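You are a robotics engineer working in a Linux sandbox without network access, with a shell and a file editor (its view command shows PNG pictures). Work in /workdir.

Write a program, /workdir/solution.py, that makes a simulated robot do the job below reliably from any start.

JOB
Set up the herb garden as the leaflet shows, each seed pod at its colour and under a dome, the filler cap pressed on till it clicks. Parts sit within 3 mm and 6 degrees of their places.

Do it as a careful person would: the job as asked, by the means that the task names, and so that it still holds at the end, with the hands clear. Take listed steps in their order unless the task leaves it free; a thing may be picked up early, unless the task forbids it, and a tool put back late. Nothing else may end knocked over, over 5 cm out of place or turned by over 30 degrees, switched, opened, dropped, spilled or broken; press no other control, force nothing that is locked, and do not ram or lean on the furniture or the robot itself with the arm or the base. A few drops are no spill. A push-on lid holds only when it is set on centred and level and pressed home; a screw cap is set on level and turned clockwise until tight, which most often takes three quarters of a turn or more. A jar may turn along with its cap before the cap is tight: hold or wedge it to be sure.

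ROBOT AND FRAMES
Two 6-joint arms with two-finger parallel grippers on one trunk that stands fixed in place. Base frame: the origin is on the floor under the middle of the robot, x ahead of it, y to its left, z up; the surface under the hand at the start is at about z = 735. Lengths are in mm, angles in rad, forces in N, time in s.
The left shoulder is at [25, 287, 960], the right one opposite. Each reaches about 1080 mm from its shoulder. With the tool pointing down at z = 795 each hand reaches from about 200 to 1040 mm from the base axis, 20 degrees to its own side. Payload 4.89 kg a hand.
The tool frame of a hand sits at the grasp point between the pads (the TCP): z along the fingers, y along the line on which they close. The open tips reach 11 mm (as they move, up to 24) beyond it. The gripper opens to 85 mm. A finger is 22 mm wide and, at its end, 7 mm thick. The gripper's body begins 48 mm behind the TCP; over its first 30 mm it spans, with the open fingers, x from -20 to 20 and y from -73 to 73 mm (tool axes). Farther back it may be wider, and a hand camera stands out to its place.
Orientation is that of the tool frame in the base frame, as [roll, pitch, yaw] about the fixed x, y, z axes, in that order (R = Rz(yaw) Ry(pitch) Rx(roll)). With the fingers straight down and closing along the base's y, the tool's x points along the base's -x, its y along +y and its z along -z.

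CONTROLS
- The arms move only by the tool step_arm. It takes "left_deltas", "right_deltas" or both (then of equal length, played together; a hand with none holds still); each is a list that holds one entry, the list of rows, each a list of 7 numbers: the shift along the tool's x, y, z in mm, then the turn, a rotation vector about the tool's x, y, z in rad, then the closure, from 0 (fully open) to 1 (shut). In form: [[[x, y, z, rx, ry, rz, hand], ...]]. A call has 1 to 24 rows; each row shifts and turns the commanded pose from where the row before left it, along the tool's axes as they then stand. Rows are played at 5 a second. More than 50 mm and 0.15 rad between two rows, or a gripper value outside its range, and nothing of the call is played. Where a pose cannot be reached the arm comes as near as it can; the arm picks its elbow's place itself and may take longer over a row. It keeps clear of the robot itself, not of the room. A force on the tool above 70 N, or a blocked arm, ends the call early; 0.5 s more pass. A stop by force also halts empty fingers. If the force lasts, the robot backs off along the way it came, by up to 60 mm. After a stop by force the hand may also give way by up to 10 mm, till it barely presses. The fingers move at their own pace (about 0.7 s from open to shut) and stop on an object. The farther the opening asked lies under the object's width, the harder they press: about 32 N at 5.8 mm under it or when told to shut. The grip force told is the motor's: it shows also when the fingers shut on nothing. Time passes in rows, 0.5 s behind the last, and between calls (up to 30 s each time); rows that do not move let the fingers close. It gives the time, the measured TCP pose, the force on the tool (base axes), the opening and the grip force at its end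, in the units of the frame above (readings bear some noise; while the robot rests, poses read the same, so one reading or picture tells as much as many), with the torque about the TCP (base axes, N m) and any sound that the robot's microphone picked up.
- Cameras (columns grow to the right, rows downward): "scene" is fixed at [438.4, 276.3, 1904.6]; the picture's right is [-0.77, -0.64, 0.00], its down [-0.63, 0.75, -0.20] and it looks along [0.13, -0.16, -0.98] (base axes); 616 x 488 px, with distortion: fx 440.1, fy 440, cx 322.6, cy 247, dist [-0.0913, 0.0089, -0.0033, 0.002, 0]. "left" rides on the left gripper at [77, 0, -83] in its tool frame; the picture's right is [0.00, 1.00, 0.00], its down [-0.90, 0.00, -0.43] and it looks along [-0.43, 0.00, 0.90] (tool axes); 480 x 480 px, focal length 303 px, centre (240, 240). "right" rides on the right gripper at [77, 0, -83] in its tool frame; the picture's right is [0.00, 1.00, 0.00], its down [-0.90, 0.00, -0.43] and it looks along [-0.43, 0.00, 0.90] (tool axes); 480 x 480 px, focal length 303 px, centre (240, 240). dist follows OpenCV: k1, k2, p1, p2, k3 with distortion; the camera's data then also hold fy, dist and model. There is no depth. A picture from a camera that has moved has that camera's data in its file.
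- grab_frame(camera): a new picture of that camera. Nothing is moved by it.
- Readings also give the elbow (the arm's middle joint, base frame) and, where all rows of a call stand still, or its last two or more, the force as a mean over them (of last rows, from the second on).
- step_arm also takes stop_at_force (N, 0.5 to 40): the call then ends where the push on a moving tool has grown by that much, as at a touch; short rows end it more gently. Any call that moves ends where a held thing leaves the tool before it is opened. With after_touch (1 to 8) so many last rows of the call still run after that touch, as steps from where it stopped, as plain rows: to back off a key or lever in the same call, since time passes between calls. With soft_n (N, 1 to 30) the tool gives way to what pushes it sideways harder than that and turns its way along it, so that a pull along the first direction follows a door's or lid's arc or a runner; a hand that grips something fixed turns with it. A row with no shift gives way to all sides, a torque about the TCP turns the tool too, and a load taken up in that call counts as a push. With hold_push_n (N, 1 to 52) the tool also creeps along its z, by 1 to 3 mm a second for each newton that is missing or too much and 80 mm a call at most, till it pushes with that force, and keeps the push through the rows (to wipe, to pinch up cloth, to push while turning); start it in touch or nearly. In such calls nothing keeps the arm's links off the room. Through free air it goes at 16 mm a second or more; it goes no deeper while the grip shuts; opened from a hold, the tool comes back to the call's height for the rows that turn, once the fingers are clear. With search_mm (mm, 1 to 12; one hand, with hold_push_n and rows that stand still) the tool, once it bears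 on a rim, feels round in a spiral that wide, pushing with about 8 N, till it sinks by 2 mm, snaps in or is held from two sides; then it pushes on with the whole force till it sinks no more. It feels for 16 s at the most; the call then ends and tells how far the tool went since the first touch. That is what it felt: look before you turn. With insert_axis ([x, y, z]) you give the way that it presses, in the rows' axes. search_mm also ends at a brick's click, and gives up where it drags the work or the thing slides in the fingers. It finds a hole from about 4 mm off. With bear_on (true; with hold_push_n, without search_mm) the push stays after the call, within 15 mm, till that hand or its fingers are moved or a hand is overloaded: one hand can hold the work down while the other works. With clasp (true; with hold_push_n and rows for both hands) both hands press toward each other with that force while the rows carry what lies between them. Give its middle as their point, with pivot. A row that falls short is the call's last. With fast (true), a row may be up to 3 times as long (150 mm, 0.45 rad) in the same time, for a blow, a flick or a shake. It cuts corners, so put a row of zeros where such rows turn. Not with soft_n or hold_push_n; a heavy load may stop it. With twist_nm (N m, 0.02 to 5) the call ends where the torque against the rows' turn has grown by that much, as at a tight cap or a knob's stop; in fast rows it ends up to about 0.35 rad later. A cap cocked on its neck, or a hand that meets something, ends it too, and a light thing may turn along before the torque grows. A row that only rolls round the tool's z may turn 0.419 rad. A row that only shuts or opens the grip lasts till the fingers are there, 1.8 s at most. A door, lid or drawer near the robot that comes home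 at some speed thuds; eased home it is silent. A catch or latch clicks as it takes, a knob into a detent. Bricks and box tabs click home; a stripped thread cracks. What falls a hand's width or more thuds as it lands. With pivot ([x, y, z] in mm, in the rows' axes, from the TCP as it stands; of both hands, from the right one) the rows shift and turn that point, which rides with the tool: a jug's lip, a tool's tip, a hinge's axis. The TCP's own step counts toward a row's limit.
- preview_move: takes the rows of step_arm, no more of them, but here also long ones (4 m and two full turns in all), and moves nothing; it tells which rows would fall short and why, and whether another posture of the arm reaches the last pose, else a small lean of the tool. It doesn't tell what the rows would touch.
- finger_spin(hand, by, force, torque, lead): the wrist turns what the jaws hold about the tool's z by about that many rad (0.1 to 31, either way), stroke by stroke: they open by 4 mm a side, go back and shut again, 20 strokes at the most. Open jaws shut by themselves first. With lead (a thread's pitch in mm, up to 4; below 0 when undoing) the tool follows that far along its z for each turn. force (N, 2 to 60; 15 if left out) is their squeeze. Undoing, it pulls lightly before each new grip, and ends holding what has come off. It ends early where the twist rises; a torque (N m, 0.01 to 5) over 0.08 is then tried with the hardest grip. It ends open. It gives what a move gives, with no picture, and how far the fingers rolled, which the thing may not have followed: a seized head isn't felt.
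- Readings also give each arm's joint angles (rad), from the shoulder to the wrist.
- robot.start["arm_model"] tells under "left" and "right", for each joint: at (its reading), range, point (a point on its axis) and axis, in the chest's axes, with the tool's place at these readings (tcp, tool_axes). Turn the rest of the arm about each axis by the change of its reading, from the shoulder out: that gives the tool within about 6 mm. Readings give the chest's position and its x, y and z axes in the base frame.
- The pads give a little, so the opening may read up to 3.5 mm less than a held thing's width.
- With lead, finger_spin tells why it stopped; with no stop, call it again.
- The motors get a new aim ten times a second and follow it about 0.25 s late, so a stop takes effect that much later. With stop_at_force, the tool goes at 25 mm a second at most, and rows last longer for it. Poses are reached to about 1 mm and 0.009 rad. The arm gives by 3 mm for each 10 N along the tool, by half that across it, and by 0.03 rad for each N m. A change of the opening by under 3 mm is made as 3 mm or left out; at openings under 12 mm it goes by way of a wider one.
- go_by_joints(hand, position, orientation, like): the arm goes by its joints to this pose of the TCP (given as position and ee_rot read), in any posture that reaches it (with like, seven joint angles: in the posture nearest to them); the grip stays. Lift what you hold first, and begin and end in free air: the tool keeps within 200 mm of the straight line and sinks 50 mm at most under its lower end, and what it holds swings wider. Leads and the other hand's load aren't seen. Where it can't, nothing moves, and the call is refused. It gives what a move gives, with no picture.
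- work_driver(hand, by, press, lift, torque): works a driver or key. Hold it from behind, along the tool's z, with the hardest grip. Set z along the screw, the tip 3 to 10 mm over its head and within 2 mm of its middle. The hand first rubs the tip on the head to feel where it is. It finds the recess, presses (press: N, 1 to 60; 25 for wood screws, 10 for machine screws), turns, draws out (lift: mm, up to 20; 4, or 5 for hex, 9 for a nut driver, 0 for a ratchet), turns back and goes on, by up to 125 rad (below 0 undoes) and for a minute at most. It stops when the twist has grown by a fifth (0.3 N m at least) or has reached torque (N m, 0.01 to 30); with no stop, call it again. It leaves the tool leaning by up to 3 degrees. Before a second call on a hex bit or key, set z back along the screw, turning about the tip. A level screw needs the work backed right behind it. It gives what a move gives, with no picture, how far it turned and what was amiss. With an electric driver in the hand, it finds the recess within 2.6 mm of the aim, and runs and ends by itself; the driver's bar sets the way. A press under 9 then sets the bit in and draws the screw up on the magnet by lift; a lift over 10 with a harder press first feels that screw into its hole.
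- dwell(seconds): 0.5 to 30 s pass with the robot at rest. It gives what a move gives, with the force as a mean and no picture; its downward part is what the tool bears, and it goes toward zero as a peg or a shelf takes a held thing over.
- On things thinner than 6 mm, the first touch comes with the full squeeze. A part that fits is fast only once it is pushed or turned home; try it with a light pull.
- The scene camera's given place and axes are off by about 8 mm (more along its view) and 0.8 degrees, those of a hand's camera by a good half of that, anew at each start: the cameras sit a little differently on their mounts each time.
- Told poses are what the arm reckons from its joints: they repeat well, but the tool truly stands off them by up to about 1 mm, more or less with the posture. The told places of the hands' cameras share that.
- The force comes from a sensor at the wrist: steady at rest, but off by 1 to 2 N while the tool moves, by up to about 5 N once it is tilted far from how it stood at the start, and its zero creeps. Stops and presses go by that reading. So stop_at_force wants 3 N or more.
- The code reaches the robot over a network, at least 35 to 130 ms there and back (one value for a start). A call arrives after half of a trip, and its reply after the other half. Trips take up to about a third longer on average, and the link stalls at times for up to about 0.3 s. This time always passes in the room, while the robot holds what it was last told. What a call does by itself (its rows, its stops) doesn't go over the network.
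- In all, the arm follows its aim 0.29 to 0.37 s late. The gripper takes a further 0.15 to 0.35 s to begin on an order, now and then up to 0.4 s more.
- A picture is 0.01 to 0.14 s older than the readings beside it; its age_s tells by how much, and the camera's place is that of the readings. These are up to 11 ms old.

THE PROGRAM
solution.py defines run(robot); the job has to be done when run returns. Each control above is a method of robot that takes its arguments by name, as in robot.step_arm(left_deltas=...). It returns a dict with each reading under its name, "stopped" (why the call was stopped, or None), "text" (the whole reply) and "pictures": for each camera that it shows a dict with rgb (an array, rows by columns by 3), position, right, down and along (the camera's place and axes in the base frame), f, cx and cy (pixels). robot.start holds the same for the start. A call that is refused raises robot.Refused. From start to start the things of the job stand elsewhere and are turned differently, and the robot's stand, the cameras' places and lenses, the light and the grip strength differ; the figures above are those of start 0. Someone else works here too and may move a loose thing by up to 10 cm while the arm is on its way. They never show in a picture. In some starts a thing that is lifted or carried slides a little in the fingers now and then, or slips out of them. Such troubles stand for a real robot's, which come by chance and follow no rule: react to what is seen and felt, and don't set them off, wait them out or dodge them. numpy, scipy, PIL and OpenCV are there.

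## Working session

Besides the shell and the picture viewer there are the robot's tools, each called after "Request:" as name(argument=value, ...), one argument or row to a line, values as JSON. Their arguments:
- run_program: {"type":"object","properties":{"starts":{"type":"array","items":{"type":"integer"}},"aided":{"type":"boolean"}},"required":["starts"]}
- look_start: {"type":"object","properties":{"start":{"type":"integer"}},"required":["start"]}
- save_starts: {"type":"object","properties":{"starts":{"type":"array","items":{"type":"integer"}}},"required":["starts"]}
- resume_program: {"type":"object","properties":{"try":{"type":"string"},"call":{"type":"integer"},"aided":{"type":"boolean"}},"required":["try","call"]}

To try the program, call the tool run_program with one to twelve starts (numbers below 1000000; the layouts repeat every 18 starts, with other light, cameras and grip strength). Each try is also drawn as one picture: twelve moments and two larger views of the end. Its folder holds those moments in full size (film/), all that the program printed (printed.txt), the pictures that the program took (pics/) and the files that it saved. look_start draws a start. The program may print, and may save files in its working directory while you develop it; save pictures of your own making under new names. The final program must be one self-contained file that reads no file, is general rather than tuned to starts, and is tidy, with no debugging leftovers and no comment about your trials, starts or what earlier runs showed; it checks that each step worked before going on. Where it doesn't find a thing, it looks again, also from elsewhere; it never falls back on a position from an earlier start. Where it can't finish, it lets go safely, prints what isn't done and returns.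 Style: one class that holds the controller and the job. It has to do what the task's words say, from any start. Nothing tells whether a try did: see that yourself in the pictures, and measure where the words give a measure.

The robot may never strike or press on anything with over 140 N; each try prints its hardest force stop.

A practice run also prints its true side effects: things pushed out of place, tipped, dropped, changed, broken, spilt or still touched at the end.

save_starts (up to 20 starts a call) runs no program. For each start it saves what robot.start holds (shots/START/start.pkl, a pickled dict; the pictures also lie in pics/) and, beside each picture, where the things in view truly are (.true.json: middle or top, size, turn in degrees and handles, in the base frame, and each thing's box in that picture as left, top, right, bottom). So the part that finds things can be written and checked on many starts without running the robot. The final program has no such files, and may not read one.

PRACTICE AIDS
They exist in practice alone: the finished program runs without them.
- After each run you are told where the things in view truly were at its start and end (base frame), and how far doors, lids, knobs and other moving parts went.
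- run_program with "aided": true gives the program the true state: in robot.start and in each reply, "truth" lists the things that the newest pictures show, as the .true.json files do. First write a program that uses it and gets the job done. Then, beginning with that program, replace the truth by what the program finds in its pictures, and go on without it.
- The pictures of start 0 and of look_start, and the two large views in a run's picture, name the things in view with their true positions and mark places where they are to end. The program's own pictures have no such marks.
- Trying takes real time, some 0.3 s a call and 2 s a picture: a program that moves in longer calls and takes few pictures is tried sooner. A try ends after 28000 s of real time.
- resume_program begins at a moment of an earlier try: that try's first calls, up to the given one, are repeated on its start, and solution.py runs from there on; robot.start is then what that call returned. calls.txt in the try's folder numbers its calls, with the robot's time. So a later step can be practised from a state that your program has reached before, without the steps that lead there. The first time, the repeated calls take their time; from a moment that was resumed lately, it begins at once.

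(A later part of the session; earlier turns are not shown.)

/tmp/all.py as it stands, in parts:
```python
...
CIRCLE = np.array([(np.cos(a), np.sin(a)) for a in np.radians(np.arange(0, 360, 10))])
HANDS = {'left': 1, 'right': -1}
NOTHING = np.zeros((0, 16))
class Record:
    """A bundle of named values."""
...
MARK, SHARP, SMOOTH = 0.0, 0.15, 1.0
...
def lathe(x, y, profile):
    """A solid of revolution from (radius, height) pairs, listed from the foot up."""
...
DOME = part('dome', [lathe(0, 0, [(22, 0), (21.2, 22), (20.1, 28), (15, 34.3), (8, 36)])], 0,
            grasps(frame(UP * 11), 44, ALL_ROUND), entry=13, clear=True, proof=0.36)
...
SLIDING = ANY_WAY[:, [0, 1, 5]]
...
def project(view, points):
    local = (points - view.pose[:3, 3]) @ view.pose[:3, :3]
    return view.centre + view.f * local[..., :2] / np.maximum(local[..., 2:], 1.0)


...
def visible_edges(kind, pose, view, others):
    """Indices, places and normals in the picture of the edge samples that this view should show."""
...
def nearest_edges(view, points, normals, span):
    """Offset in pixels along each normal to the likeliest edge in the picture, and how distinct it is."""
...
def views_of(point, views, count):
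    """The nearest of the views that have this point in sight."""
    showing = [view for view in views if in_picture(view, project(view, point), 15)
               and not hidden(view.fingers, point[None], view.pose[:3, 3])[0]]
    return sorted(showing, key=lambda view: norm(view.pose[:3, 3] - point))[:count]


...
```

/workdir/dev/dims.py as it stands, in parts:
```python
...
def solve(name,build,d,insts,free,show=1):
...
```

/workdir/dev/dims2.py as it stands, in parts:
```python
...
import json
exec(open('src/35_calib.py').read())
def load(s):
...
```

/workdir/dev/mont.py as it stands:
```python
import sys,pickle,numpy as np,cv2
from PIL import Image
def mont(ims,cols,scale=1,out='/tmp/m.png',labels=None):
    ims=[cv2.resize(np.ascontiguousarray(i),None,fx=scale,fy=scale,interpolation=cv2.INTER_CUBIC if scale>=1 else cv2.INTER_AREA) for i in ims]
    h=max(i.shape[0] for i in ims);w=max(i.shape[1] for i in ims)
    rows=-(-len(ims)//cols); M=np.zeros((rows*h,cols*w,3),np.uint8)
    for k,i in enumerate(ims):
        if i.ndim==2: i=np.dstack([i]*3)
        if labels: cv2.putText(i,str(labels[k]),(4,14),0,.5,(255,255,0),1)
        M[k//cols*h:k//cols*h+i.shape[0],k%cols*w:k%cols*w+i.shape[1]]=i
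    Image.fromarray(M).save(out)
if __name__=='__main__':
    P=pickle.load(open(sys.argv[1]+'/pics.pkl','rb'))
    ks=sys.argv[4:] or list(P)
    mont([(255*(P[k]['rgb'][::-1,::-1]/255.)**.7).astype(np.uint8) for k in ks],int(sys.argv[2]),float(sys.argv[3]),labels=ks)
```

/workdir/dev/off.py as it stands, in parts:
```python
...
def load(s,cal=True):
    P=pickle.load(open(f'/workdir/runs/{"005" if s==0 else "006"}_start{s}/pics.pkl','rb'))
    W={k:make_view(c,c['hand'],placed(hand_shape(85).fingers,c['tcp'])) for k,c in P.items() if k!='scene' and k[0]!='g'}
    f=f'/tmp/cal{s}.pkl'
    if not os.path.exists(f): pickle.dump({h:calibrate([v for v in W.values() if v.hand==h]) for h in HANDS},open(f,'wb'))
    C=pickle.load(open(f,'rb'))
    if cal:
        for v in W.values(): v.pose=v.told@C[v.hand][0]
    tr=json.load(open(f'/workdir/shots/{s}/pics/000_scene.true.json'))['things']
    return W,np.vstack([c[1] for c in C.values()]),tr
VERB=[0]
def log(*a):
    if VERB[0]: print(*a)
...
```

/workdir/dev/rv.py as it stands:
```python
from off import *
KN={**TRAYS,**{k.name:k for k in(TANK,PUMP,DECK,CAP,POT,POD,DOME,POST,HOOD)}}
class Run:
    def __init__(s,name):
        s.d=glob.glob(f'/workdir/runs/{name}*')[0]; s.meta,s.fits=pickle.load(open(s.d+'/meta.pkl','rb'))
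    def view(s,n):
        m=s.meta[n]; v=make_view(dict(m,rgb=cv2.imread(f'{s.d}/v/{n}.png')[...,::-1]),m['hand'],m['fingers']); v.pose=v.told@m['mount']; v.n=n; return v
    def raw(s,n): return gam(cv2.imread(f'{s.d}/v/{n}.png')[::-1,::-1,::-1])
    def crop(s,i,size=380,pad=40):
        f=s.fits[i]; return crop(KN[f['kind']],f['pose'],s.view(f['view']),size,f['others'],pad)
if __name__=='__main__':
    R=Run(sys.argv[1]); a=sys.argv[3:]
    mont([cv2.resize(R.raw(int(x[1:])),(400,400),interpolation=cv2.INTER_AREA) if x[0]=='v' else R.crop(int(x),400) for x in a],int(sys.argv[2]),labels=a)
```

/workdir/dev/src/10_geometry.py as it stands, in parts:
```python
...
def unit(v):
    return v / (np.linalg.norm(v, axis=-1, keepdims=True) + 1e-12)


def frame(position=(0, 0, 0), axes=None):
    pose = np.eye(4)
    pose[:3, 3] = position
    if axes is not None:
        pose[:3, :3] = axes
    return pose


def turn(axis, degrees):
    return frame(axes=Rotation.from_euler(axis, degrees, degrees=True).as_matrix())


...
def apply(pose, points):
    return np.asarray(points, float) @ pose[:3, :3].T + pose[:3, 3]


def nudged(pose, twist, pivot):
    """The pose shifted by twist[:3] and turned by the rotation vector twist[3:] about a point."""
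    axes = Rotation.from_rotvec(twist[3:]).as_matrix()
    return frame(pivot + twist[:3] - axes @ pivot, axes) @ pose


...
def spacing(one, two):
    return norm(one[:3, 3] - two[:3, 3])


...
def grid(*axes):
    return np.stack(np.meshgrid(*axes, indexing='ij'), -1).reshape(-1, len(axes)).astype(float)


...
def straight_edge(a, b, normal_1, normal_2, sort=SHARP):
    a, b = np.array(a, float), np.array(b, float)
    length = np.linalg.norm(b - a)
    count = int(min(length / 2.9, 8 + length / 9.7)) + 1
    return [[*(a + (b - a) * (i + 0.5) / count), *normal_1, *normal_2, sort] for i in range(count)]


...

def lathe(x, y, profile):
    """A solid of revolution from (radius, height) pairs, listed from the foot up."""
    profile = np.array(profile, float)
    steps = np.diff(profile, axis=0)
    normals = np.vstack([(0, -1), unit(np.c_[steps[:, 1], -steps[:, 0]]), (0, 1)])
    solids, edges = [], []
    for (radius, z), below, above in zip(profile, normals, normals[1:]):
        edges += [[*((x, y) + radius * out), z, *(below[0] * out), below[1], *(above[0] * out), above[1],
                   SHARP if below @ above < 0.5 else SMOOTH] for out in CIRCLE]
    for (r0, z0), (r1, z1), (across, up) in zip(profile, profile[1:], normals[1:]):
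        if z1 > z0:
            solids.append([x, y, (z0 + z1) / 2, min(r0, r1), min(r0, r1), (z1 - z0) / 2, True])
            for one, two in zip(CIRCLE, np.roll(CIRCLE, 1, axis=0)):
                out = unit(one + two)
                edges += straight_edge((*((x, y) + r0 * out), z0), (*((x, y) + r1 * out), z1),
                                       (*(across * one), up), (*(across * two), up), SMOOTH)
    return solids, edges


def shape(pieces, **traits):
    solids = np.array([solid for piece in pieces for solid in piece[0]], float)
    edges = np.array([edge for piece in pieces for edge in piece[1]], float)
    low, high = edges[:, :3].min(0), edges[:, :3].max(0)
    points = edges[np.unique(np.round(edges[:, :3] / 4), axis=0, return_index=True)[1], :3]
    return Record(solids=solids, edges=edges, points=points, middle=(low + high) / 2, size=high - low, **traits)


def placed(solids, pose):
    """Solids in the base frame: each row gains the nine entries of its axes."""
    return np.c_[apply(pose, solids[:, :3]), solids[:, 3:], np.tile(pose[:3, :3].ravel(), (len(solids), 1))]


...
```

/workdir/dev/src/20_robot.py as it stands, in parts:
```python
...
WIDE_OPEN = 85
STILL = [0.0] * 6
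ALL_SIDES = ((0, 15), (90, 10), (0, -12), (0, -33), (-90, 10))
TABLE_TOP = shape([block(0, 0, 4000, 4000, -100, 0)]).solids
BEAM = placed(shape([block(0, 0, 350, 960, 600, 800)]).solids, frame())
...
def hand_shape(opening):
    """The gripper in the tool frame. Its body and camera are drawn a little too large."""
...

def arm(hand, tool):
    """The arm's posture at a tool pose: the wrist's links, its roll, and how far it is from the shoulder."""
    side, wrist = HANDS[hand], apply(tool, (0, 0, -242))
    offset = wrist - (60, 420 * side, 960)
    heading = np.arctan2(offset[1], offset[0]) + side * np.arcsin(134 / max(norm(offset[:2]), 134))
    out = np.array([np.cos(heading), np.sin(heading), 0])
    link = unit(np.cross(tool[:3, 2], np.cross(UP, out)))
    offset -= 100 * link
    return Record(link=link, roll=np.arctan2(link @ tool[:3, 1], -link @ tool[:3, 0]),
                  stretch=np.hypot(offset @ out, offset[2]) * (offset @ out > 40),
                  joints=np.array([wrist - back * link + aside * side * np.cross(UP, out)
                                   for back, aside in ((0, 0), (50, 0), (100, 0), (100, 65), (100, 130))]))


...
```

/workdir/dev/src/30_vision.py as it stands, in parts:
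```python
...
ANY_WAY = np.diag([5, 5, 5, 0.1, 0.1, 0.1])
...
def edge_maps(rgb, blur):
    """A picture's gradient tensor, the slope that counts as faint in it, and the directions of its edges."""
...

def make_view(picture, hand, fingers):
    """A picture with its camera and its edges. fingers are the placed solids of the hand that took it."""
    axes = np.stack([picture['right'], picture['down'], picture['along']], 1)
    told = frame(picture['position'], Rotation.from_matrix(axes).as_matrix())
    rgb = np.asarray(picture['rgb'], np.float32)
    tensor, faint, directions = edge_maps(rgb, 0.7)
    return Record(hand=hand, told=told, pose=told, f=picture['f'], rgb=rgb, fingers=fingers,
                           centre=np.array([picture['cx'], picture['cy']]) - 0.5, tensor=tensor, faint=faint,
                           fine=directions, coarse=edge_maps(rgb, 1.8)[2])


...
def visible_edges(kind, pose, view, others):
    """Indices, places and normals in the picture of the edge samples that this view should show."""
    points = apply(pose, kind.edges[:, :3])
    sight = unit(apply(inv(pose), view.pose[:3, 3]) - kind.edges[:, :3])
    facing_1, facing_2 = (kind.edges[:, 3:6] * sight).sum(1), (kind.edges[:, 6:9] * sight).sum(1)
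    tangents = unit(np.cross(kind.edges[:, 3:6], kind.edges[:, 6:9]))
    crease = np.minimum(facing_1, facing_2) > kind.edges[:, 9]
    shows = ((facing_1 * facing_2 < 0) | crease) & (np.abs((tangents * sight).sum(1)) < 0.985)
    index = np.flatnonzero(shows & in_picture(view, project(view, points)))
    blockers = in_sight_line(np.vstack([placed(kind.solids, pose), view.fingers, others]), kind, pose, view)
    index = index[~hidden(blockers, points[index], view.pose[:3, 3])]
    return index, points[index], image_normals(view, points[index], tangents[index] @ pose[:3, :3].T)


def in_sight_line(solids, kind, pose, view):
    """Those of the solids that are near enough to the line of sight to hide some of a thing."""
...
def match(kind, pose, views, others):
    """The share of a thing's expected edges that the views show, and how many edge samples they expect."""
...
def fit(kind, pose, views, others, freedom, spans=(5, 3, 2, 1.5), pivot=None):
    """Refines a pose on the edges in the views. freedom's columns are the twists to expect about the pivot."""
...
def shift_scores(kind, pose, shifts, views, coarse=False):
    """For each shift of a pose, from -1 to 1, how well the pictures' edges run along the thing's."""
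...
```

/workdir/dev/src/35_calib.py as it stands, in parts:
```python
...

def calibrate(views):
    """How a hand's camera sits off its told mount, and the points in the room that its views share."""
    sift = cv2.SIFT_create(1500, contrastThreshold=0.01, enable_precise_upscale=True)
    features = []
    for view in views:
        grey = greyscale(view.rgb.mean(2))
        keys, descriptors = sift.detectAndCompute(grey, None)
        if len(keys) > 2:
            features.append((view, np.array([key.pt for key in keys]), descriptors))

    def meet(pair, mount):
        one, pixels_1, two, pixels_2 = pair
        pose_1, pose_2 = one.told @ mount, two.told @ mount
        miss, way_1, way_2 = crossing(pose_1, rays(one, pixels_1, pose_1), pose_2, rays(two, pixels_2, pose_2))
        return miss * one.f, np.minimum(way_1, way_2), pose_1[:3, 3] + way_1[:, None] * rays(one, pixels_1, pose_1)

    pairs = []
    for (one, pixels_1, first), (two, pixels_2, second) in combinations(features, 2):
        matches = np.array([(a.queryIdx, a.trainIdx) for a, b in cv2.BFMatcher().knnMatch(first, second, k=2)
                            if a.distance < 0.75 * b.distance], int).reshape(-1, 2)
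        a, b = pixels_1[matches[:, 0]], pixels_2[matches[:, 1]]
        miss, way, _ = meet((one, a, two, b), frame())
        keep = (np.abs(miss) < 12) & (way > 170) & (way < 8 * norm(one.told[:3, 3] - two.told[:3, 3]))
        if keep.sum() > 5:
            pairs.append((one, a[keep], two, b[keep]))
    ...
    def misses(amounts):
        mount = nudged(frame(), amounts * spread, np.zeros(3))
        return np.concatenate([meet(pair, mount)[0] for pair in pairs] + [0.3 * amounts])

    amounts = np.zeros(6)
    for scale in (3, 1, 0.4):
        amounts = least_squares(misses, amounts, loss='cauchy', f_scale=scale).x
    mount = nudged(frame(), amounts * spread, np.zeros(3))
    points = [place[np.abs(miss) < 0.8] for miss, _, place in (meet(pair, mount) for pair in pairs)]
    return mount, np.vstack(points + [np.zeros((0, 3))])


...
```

View /tmp/m.png

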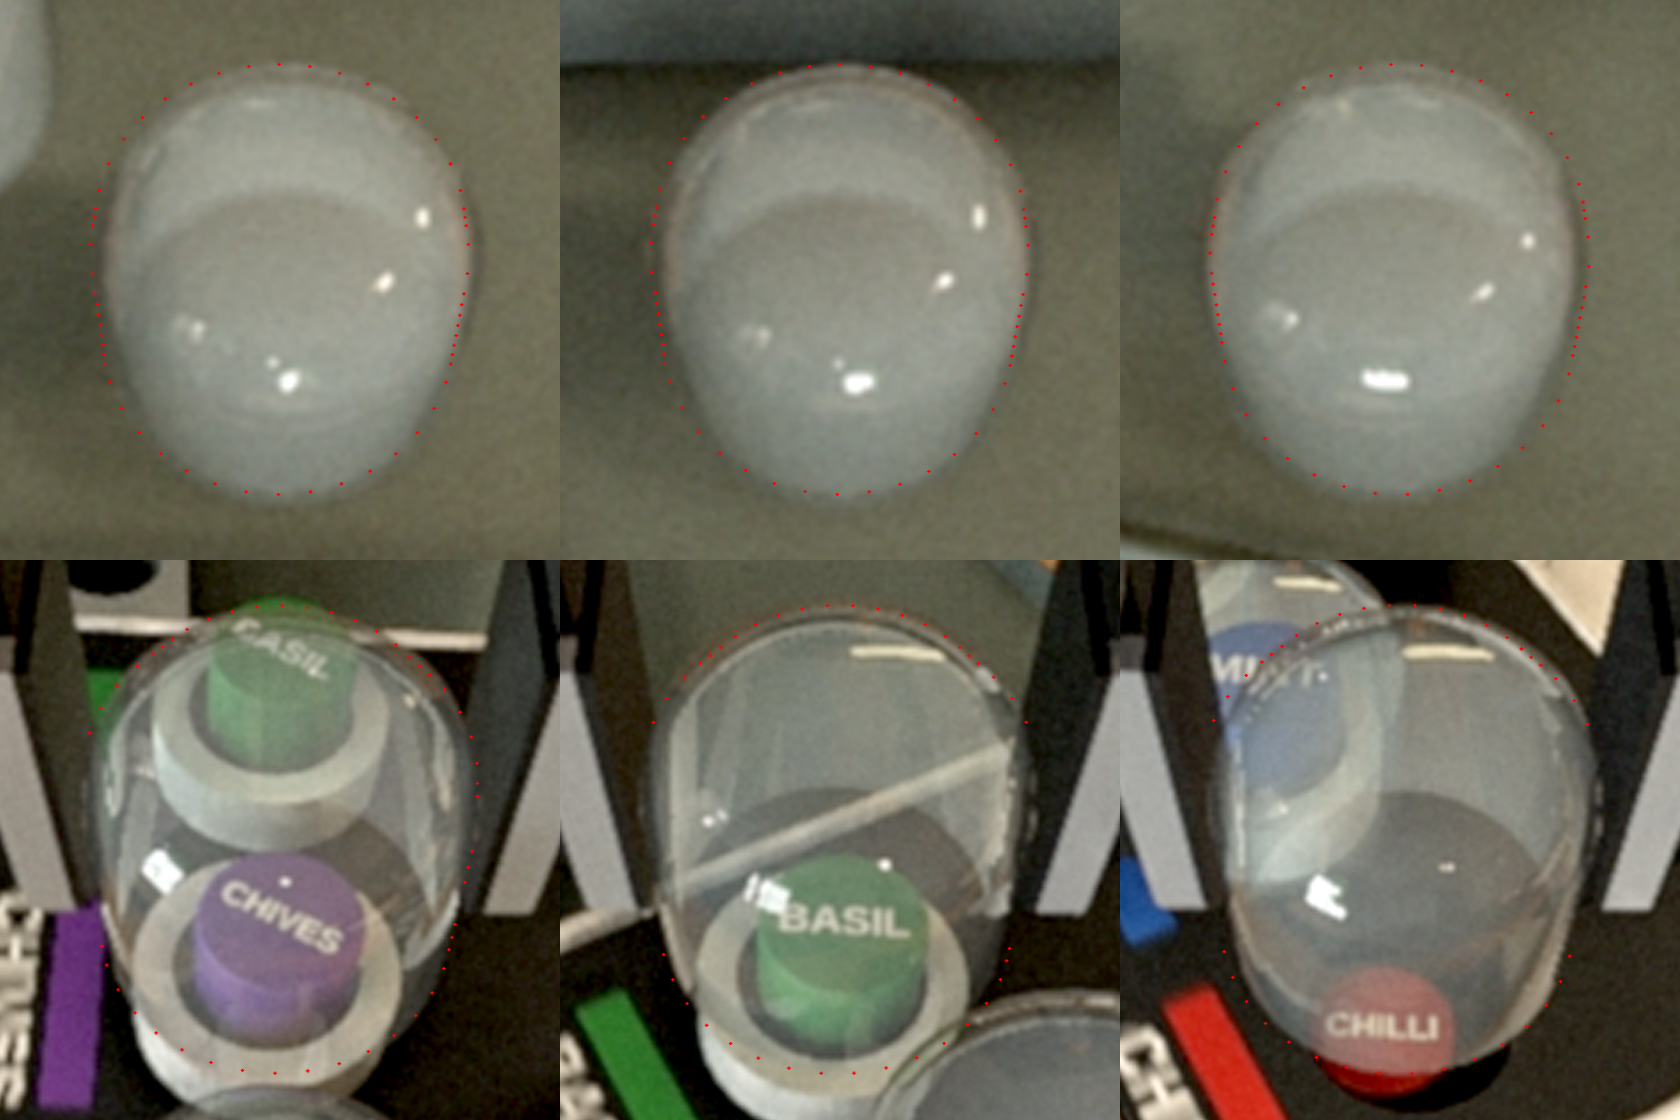

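```bash
cd /workdir/dev; python - <<'E'
import re
def sub(f,a,b):
    s=open(f).read(); assert a in s,(f,a); open(f,'w').write(s.replace(a,b))
sub('src/20_robot.py','''def arm(hand, tool):''','''def open_pads():
    """The edges that the two wide-open finger pads show to the hand's camera, in the tool frame."""
    pieces = []
    for side in (-1, 1):
        ends = (((11, 44.13, -25.4), (11, 44.13, 6)), ((11, 49.31, -25.4), (11, 49.31, 6)),
                ((11, 45, -26.37), (11, 48.4, -26.37)), ((11, 45, 7.73), (11, 48.4, 7.73)),
                ((-11, 42.77, -25.4), (-11, 42.77, 6)), ((-6, 42.77, 11.2), (6, 42.77, 11.2)))
        for a, b in np.array(ends) * (1, side, 1):
            sight = unit(CAMERA[:3, 3] - (a + b) / 2)
            normal = unit(np.cross(sight, b - a))
            pieces.append(([], straight_edge(a, b, normal, np.cross(unit(b - a), normal), -1)))
    return shape(pieces)


def arm(hand, tool):''')
sub('src/20_robot.py','''STILL = [0.0] * 6
''','''STILL = [0.0] * 6
CAMERA = frame((77.3, 0.4, -83.4)) @ turn('y', -25.5) @ turn('z', 90)
''')
sub('src/10_geometry.py','''for solid in piece[0]], float)''','''for solid in piece[0]], float).reshape(-1, 7)''')
sub('src/30_vision.py','''def make_view(picture, hand, fingers):
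    """A picture with its camera and its edges. fingers are the placed solids of the hand that took it."""
    axes = np.stack([picture['right'], picture['down'], picture['along']], 1)
    told = frame(picture['position'], Rotation.from_matrix(axes).as_matrix())
    rgb = np.asarray(picture['rgb'], np.float32)
    tensor, faint, directions = edge_maps(rgb, 0.7)
    return Record(hand=hand, told=told, pose=told, f=picture['f'], rgb=rgb, fingers=fingers,
                           centre=np.array([picture['cx'], picture['cy']]) - 0.5, tensor=tensor, faint=faint,
                           fine=directions, coarse=edge_maps(rgb, 1.8)[2])
''','''def make_view(rgb, told, f, centre, fingers=NOTHING):
    """A picture with its camera and its edges. fingers are the placed solids of the hand that took it."""
    rgb = np.asarray(rgb, np.float32)
    tensor, faint, directions = edge_maps(rgb, 0.7)
    return Record(rgb=rgb, told=told, pose=told, f=f, centre=centre, fingers=fingers,
                  tensor=tensor, faint=faint, fine=directions, coarse=edge_maps(rgb, 1.8)[2])


def view_of(picture, opening):
    axes = Rotation.from_matrix(np.stack([picture['right'], picture['down'], picture['along']], 1)).as_matrix()
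    told = frame(picture['position'], axes)
    return make_view(picture['rgb'], told, picture['f'], np.array([picture['cx'], picture['cy']]) - 0.5,
                     placed(hand_shape(round(opening)).fingers, told @ inv(CAMERA)))
''')
s=open('src/35_calib.py').read()
s=s.replace('''def calibrate(views):
    """How a hand's camera sits off its told mount, and the points in the room that its views share."""
''','''def mount_from_pads(views):
    """How a camera sits off its told mount, going by the open fingers, which alone stay sharp in its mean picture."""
    mean = make_view(np.mean([view.rgb for view in views], 0), CAMERA, views[0].f, views[0].centre)
    pads, across = open_pads(), np.arange(-12.6, 12.7, 0.9)
    shifts = grid(across, across, np.arange(-21, 22, 1.2)) @ CAMERA[:3, :3].T
    pose = frame(shifts[shift_scores(pads, frame(), shifts, [mean]).argmax()])
    pose = fit(pads, pose, [mean], NOTHING, ANY_WAY * (1, 1, 1, 0.1, 0.1, 0.1), (2.5, 2, 1.5, 1.5))
    log('   pads', pose[:3, 3], np.array(match(pads, pose, [mean], NOTHING)))  #D
    return inv(CAMERA) @ inv(pose) @ CAMERA if match(pads, pose, [mean], NOTHING)[0] > 0.6 else None


def calibrate(views):
    """How a hand's camera sits off its told mount, and the points in the room that its views share."""
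''')
a=s.index('    pairs = []'); b=s.index('    points = [place[')
s=s[:a]+'''    first_guess, pairs, spread = mount_from_pads(views), [], np.repeat((0.07, 0.002), 3)
    if first_guess is None:
        first_guess, spread = frame(), np.repeat((5, 0.008), 3)
    for (one, pixels_1, first), (two, pixels_2, second) in combinations(features, 2):
        matches = np.array([(a.queryIdx, a.trainIdx) for a, b in cv2.BFMatcher().knnMatch(first, second, k=2)
                            if a.distance < 0.75 * b.distance], int).reshape(-1, 2)
        a, b = pixels_1[matches[:, 0]], pixels_2[matches[:, 1]]
        miss, way, _ = meet((one, a, two, b), first_guess)
        keep = (np.abs(miss) < 4 + spread[0]) & (way > 170) & (way < 8 * spacing(one.told, two.told))
        if keep.sum() > 5:
            pairs.append((one, a[keep], two, b[keep]))

    def mounted(amounts):
        return nudged(first_guess, amounts * spread, apply(inv(CAMERA), (0, 0, -8)))

    def misses(amounts):
        return np.concatenate([meet(pair, mounted(amounts))[0] for pair in pairs] + [amounts, amounts ** 3])

    amounts = np.zeros(6)
    for scale in (3, 1, 0.4):
        amounts = least_squares(misses, amounts, loss='cauchy', f_scale=scale).x
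    mount = mounted(amounts)
    log('   mount', amounts, sum(len(p[1]) for p in pairs))  #D
'''+s[b:]
open('src/35_calib.py','w').write(s)
sub('off.py',"W={k:make_view(c,c['hand'],placed(hand_shape(85).fingers,c['tcp'])) for k,c in P.items() if k!='scene' and k[0]!='g'}","W={k:view_of(c,85) for k,c in P.items() if k!='scene' and k[0]!='g'}\n    for k,v in W.items(): v.hand=P[k]['hand']")
sub('rv.py',"v=make_view(dict(m,rgb=cv2.imread(f'{s.d}/v/{n}.png')[...,::-1]),m['hand'],m['fingers']); v.pose=v.told@m['mount']","v=view_of(dict(m,rgb=cv2.imread(f'{s.d}/v/{n}.png')[...,::-1]),85); v.hand=m['hand']; v.fingers=m['fingers']; v.pose=v.told@m['mount']")
E
mkdir -p /tmp/oldcal; mv /tmp/cal*.pkl /tmp/oldcal/
cat > f7.py <<'E'
from off import *
VERB[0]=1
print(CAMERA)
for s in map(int,sys.argv[1:]):
    t=time.time(); W,_,_=load(s); N=pickle.load(open(f'/tmp/cal{s}.pkl','rb')); O=pickle.load(open(f'/tmp/oldcal/cal{s}.pkl','rb'))
    for h in HANDS:
        D=CAMERA@inv(O[h][0])@N[h][0]@inv(CAMERA); print(s,h,D[:3,3],np.degrees(Rotation.from_matrix(D[:3,:3]).as_rotvec()),len(N[h][1]),round(time.time()-t))
E
python f7.py 0 3 6 9 11
```

```text
[[  0.    -0.9   -0.43  77.3 ]
 [  1.     0.     0.     0.4 ]
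 [  0.    -0.43   0.9  -83.4 ]
 [  0.     0.     0.     1.  ]]
   pads [ 3.58  2.22 -8.23] [ 0.93 84.  ]
   mount [-0.23  0.13  0.04 -0.45 -0.38  0.82] 1103
   pads [-8.04  1.44  3.57] [ 0.92 84.  ]
   mount [-0.21  0.12  0.01 -1.06 -1.04  0.72] 939
0 left [ 0.15  0.27 -0.11] [ 0.04 -0.01 -0.  ] 886 5
0 right [0.25 0.43 0.34] [ 0.05 -0.03 -0.  ] 739 5
   pads [ 3.62 -0.9  -0.89] [ 0.93 84.  ]
   mount [ 0.48 -0.09 -0.04 -1.28  0.12 -0.56] 941
   pads [ 2.38 -1.28  1.95] [ 0.91 84.  ]
   mount [-0.05  0.05  0.01 -1.1  -0.71  0.02] 741
3 left [-0.97 -0.83  0.86] [-0.13  0.15 -0.04] 713 4
3 right [-0.   -0.04 -0.06] [-0.01  0.01 -0.01] 581 4
   pads [ 6.52 -1.56 -3.11] [ 0.92 84.  ]
   mount [ 0.13  0.49  0.06 -1.56  0.34 -0.76] 870
   pads [-0.88 -1.77 -2.96] [ 0.92 84.  ]
   mount [-0.19 -0.01  0.13 -1.33  0.27 -0.57] 928
6 left [ 0.79 -0.68  0.44] [-0.12 -0.14 -0.01] 706 5
6 right [ 0.07  0.53 -1.21] [ 0.07 -0.    0.03] 721 5
   pads [-4.48 -5.8  -0.55] [ 0.93 84.  ]
   mount [ 0.06 -0.14 -0.01  0.68  2.06 -1.3 ] 746
   pads [ 5.6   2.43 -1.44] [ 0.92 84.  ]
   mount [-0.08  0.12  0.07 -1.07 -3.05  1.13] 846
9 left [-0.28 -0.07 -0.15] [-0.    0.04  0.01] 585 3
9 right [ 0.42  0.29 -0.1 ] [ 0.04 -0.06 -0.01] 662 3
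   pads [0.83 1.75 5.12] [ 0.92 84.  ]
   mount [-0.11 -0.11 -0.03 -0.16  0.07 -0.18] 1304
   pads [-3.53 -0.29 -0.  ] [ 0.94 84.  ]
   mount [-0.01  0.04  0.03 -0.8  -0.44  0.06] 671
11 left [-0.3   0.19 -0.11] [0.03 0.06 0.01] 1083 4
11 right [ 0.07 -0.05 -0.3 ] [-0.01  0.   -0.01] 533 4
```

```bash
cd /workdir/dev; python - <<'E'
s=open('src/35_calib.py').read()
s=s.replace('''    return inv(CAMERA) @ inv(pose) @ CAMERA if match(pads, pose, [mean], NOTHING)[0] > 0.6 else None''','''    return inv(CAMERA) @ inv(pose) @ CAMERA''')
s=s.replace('''    first_guess, pairs, spread = mount_from_pads(views), [], np.repeat((0.07, 0.002), 3)
    if first_guess is None:
        first_guess, spread = frame(), np.repeat((5, 0.008), 3)
''','''    first_guess, pairs = mount_from_pads(views), []
''').replace("4 + spread[0]","4")
a=s.index('    def mounted'); b=s.index('    log(\'   mount')
s=s[:a]+'''    def mounted(milliradians):
        return nudged(first_guess, np.r_[0, 0, 0, milliradians / 1000], apply(inv(CAMERA), (0, 0, -8)))

    def misses(milliradians):
        return np.concatenate([meet(pair, mounted(milliradians))[0] for pair in pairs] + [milliradians / 2])

    amounts = least_squares(misses, np.zeros(3), loss='cauchy', f_scale=0.6).x
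    mount = mounted(amounts)
'''+s[b:]
open('src/35_calib.py','w').write(s)
E
rm /tmp/cal*.pkl; python f7.py 3 9 | grep -v pads
cat >> rv.py <<'E'
def recal(R,ns):
    V=[R.view(n) for n in ns]; M={h:calibrate([v for v in V if v.hand==h])[0] for h in HANDS}
    for m in R.meta: m['mount']=M[m['hand']]
E
cat > f8.py <<'E'
from rv import *
R=Run('008'); recal(R,range(20)); ims=[]
for i in (0,1,90,91,93,16,96,9):
    f=R.fits[i]; v=R.view(f['view']); k=KN[f['kind']]; p=fit(k,f['pose'],[v],f['others'],ANY_WAY)
    ims.append(crop(k,p,v,480,f['others'],26))
mont(ims,4)
E
python f8.py
```

```text
[[  0.    -0.9   -0.43  77.3 ]
 [  1.     0.     0.     0.4 ]
 [  0.    -0.43   0.9  -83.4 ]
 [  0.     0.     0.     1.  ]]
   mount [-2.44  0.27 -1.14] 940
   mount [-2.29 -1.49  0.04] 739
3 left [-0.98 -0.86  0.86] [-0.13  0.15 -0.04] 711 4
3 right [ 0.   -0.04 -0.06] [-0.01  0.01 -0.  ] 581 4
   mount [ 1.43  4.18 -2.74] 746
   mount [-2.26 -6.28  2.37] 845
9 left [-0.29 -0.07 -0.15] [-0.    0.05  0.  ] 585 3
9 right [ 0.43  0.29 -0.1 ] [ 0.05 -0.07  0.  ] 666 3
```

View /tmp/m.png

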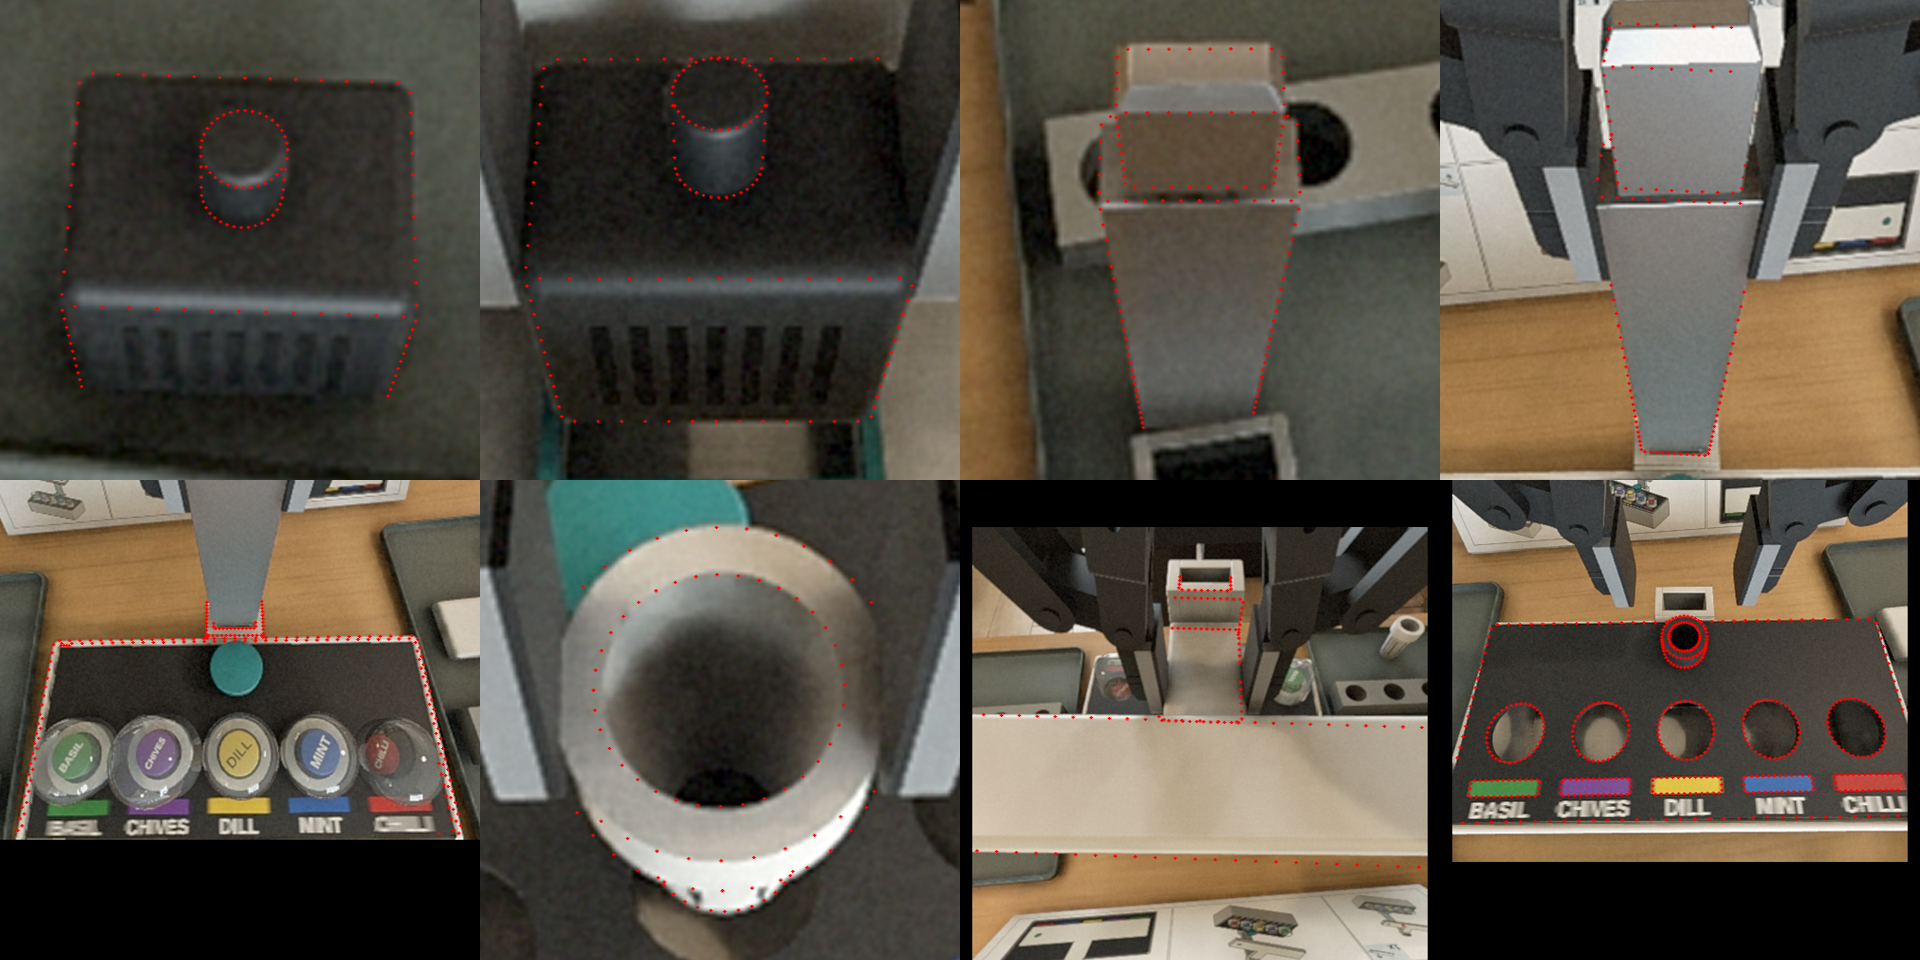

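```bash
cd /workdir/dev; cat > refine.py <<'E'
from rv import *
def refine(make,x,inst,rounds=4,span=(3,2,2,1.5),vprior=.5,fixed_z=True):
    """inst: list of [pose, [(view, others)]]"""
    names=list(x)
    for it in range(rounds):
        k=make(**x); obs=[]; vs={}
        for j,I in enumerate(inst):
            for v,o in I[1]:
                i,pt,n=visible_edges(k,I[0],v,o)
                if len(i)<8: continue
                off,d=nearest_edges(v,pt,n,span[it]); m=d>.4; vs.setdefault(id(v),len(vs))
                obs.append((j,vs[id(v)],v,i[m],(project(v,pt)+off[:,None]*n)[m],n[m],np.sqrt(d[m])))
        nx,ni,nv=len(names),len(inst),len(vs); x0=np.array([x[n] for n in names])
        E0=k.edges[:,:3]; J=[]
        for a in range(nx):
            e=make(**dict(zip(names,x0+1e-3*np.eye(nx)[a]))).edges[:,:3]; J.append((e-E0)/1e-3)
        J=np.array(J); A=[];b=[];w=[]
        for j,vi,v,i,uv,n,ww in obs:
            P=inst[j][0]; pt=apply(P,E0[i]); px=project(v,pt); S=np.stack([((project(v,pt+ax)-px)*n).sum(1) for ax in np.eye(3)],1)
            row=np.zeros((len(i),nx+4*ni+3*nv)); row[:,:nx]=np.einsum('aic,ic->ia',J[:,i]@P[:3,:3].T,S)
            row[:,nx+4*j:nx+4*j+3]=S; row[:,nx+4*j+3]=np.cross(pt-P[:3,3],S)[:,2]; row[:,nx+4*ni+3*vi:nx+4*ni+3*vi+3]=S
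            A.append(row); b.append(((uv-px)*n).sum(1)); w.append(ww)
        A,b,w=np.vstack(A),np.concatenate(b),np.concatenate(w); pri=np.r_[np.full(nx,1/2.),np.tile([.01,.01,100 if fixed_z else .01,10],ni),np.full(3*nv,3/vprior)]**2; z=np.zeros(A.shape[1])
        for s in (2,1,.7,.7,.7):
            t=w**2/(1+((b-A@z)/s)**2)**2; z=np.linalg.solve(A.T*t@A+np.diag(pri),A.T@(t*b))
        x=dict(zip(names,x0+z[:nx]))
        for j,I in enumerate(inst): q=z[nx+4*j:nx+4*j+4]; I[0]=nudged(I[0],np.r_[q[:3],0,0,q[3]],I[0][:3,3])
        print({a:round(float(c),2) for a,c in x.items()},len(b),np.median(np.abs(b-A@z)).round(2),z[nx+4*ni:].reshape(-1,3).mean(0))
    return x
def instances(R,kind,ns,maxd,ok=lambda p:True):
    inst={}
    for n in ns:
        m=R.meta[n]; v=None
        for j,(kn,p) in enumerate(m['things']):
            if p is None or KN[kn] is not kind or not ok(p): continue
            v=v or R.view(n); c=apply(p,kind.middle)
            if norm(c-v.pose[:3,3])<maxd and views_of(c,[v],1):
                o=np.vstack([placed(KN[a].solids,q) for jj,(a,q) in enumerate(m['things']) if q is not None and jj!=j and not KN[a].clear])
                inst.setdefault(j,[p,[]]); inst[j][0]=p; inst[j][1].append((v,o))
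    return list(inst.values())
E
cat > f9.py <<'E'
from refine import *
R=Run('008'); recal(R,range(20))
I=instances(R,DOME,[56,59,62,65,68,71,74,77,80,83,86],300,lambda p:p[2,3]<742); print([len(i[1]) for i in I])
for s in (0,2,5,9):
    W,_,tr=load(s); V=[v for v in W.values() if v.hand=='right']
    for t in tr:
        if 'dome' in t['name']:
            p=frame((*t['centre'][:2],739)); near=views_of(p[:3,3],V,5); I.append([fit(DOME,p,near,NOTHING,SLIDING),[(v,NOTHING) for v in near]])
def make(r0,r1,r2,r3,r4,h):
    k=shape([lathe(0,0,[(r0,0),(r1,20),(r2,27),(r3,32),(r4,35),(5,h)])]); return k
import off
_se=off.straight_edge
def se(a,b,n1,n2,sort=SHARP):
    a,b=np.array(a,float),np.array(b,float); c=max(1,int(round(abs(b[2]-a[2])/3.3))); return [[*(a+(b-a)*(i+.5)/c),*n1,*n2,sort] for i in range(c)]
off.straight_edge=se
x0=dict(r0=21.4,r1=21.2,r2=20.2,r3=17.3,r4=12,h=36)
x=refine(make,x0,[list(i) for i in I[:5]]); x=refine(make,x0,I[5:]); x=refine(make,x0,I)
k=make(**x); ims=[crop(k,fit(k,i[0],[i[1][-1][0]],NOTHING,SLIDING),i[1][-1][0],480,NOTHING,16) for i in I[:4]]; mont(ims,4)
E
python f9.py
```

```text
[7, 4, 5, 7, 5]
{'r0': 20.96, 'r1': 20.87, 'r2': 20.14, 'r3': 18.1, 'r4': 12.0, 'h': 36.0} 1302 0.78 [-0. -0. -0.]
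{'r0': 20.71, 'r1': 20.63, 'r2': 19.94, 'r3': 18.34, 'r4': 12.0, 'h': 36.0} 1282 0.66 [-0. -0. -0.]
{'r0': 20.33, 'r1': 20.59, 'r2': 19.68, 'r3': 18.61, 'r4': 12.0, 'h': 36.0} 1328 0.56 [-0.   -0.   -0.01]
{'r0': 19.94, 'r1': 20.57, 'r2': 19.53, 'r3': 18.56, 'r4': 12.0, 'h': 36.0} 1346 0.51 [-0. -0. -0.]
{'r0': 20.79, 'r1': 20.69, 'r2': 19.96, 'r3': 17.26, 'r4': 12.0, 'h': 36.0} 3763 0.57 [-0.  0.  0.]
{'r0': 20.59, 'r1': 20.6, 'r2': 19.91, 'r3': 17.43, 'r4': 12.0, 'h': 36.0} 3727 0.5 [-0.  0.  0.]
{'r0': 20.41, 'r1': 20.56, 'r2': 19.87, 'r3': 17.66, 'r4': 12.0, 'h': 36.0} 3747 0.5 [-0. -0.  0.]
{'r0': 20.27, 'r1': 20.53, 'r2': 19.83, 'r3': 17.81, 'r4': 12.0, 'h': 36.0} 3787 0.49 [-0. -0. -0.]
{'r0': 20.77, 'r1': 20.65, 'r2': 19.99, 'r3': 17.67, 'r4': 12.0, 'h': 36.0} 5083 0.6 [-0. -0.  0.]
{'r0': 20.48, 'r1': 20.59, 'r2': 19.83, 'r3': 17.81, 'r4': 12.0, 'h': 36.0} 5094 0.52 [-0. -0. -0.]
{'r0': 20.13, 'r1': 20.55, 'r2': 19.67, 'r3': 17.99, 'r4': 12.0, 'h': 36.0} 5169 0.49 [-0.   -0.   -0.01]
{'r0': 19.77, 'r1': 20.53, 'r2': 19.55, 'r3': 18.04, 'r4': 12.0, 'h': 36.0} 5206 0.47 [-0.    0.   -0.01]
```

View /tmp/m.png

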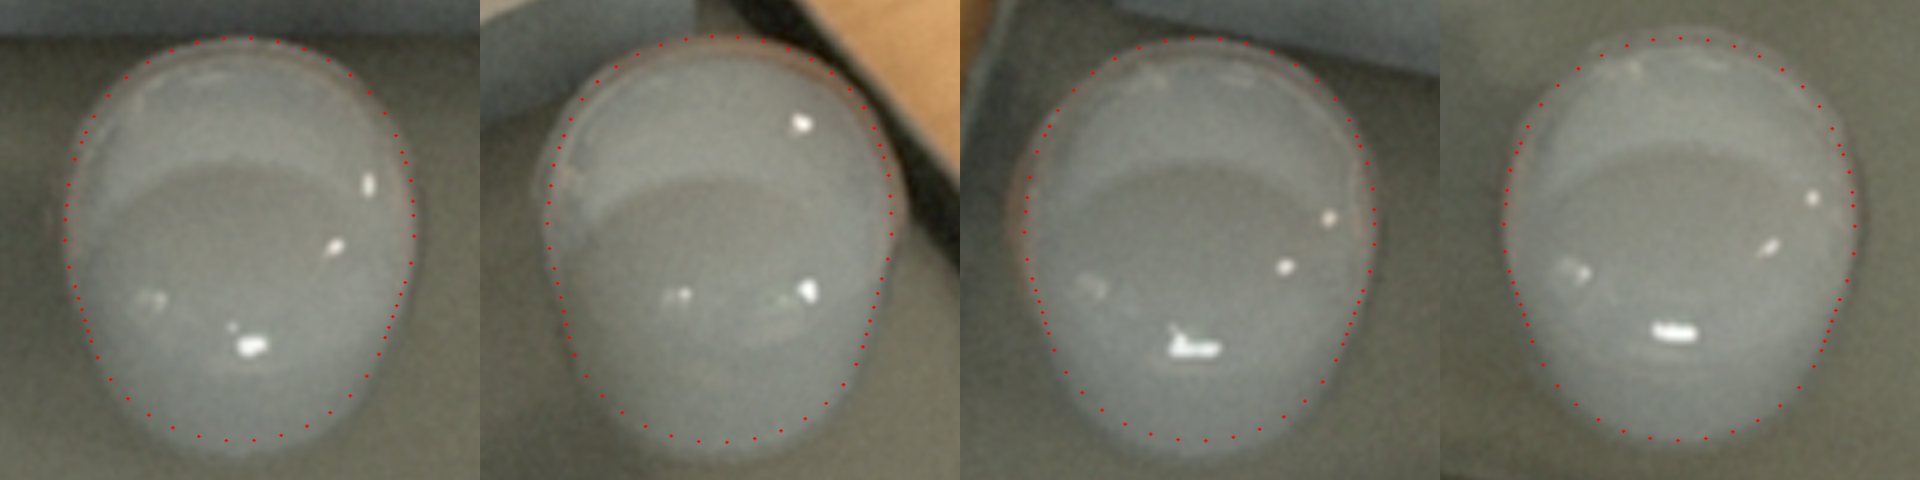

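```bash
cd /workdir/dev; python - <<'E'
def sub(f,a,b):
    s=open(f).read(); assert a in s,(f,a); open(f,'w').write(s.replace(a,b))
sub('src/10_geometry.py','''def lathe(''','''def far_rim(radius):
    """The foot of a clear thing's far wall, seen through its top."""
    return [], [[radius * c, radius * s, 0, -c, -s, 0.01, -c, -s, -0.01, 0.25] for c, s in CIRCLE]


def lathe(''')
sub('src/30_vision.py','''    blockers = in_sight_line(np.vstack([placed(kind.solids, pose), view.fingers, others]), kind, pose, view)
''','''    own = NOTHING if kind.clear else placed(kind.solids, pose)
    blockers = in_sight_line(np.vstack([own, view.fingers, others]), kind, pose, view)
''')
sub('src/20_robot.py',"return shape(pieces)\n","return shape(pieces, clear=False)\n")
E
cat > f10.py <<'E'
from refine import *
R=Run('008'); recal(R,range(20))
I=instances(R,DOME,[7,8,9,10,11,12,13,56,59,62,65,68,71,74,77,80,83,86],480,lambda p:p[2,3]<742)
def make(r0=21.4,r1=21.1,r2=20.1,r3=17.8,rf=20,far=1):
    return shape([lathe(0,0,[(r0,0),(r1,20),(r2,27),(r3,32),(12,35),(5,36)])]+[far_rim(rf)]*far,clear=True)
k=make(); res={}
for p,VO in I:
    p=fit(k,p,[v for v,o in VO],NOTHING,SLIDING)
    for v,o in VO:
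        if norm(v.pose[:3,3]-p[:3,3])<260:
            i,pt,n=visible_edges(k,p,v,o); off,d=nearest_edges(v,pt,n,4); c=project(v,apply(p,(0,0,15))); sg=np.sign(((project(v,pt)-c)*n).sum(1)); sc=norm(v.pose[:3,3]-pt,axis=1)/303
            for e,a,b in zip(k.edges[i],off*sg*sc,d):
                if b>.4: res.setdefault('far' if e[9]==.25 else int(e[2]//7*7+3*(e[2]>0)),[]).append(a)
for g in res: print(g,len(res[g]),np.percentile(res[g],[10,25,50,75,90]))
for kw in [dict(far=0),dict(),dict(rf=21),dict(rf=22),dict(r0=21,r1=20.7,r2=19.8,rf=21),dict(r0=21.2,r1=21,r2=20.2,r3=18.4,rf=21),dict(r0=21.4,r1=21.3,r2=20.6,r3=18.8,rf=21)]:
    k=make(**kw); D=[]
    for p,VO in I:
        p=fit(k,p,[v for v,o in VO],NOTHING,SLIDING)
        for v,o in VO:
            if norm(v.pose[:3,3]-p[:3,3])<230:
                q=fit(k,frame(np.r_[np.random.randn(2)*.7,0])@p,[v],o,SLIDING); a=unit((v.pose[:3,3]-p[:3,3])*(1,1,0)); d=q[:3,3]-p[:3,3]; D.append((d@a,np.cross(a,d)[2],match(k,q,[v],o)[0]))
    print(kw,len(D),np.mean(D,0),np.std(D,0))
E
python f10.py
```

```text
0 364 [-1.9  -1.25 -0.47  0.02  0.45]
17 267 [-1.41 -1.06 -0.45  0.05  0.33]
24 413 [-1.51 -1.07 -0.3   0.27  0.75]
far 170 [-0.69 -0.06  0.29  0.74  1.32]
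31 209 [-0.9  -0.26  0.23  0.51  0.83]
3 89 [-2.31 -1.56 -0.92 -0.09  0.12]
10 135 [-1.47 -0.94 -0.46  0.01  0.32]
{'far': 0} 14 [-0.34  0.03  0.53] [0.37 0.3  0.05]
{} 14 [-0.2  -0.08  0.51] [0.38 0.41 0.05]
{'rf': 21} 14 [-0.24  0.08  0.49] [0.45 0.47 0.04]
{'rf': 22} 14 [-0.12 -0.13  0.46] [0.67 0.45 0.04]
{'r0': 21, 'r1': 20.7, 'r2': 19.8, 'rf': 21} 14 [-0.22  0.04  0.53] [0.71 0.19 0.06]
{'r0': 21.2, 'r1': 21, 'r2': 20.2, 'r3': 18.4, 'rf': 21} 14 [-0.08  0.05  0.51] [0.42 0.37 0.05]
{'r0': 21.4, 'r1': 21.3, 'r2': 20.6, 'r3': 18.8, 'rf': 21} 14 [ 0.41 -0.07  0.46] [0.51 0.51 0.05]
```

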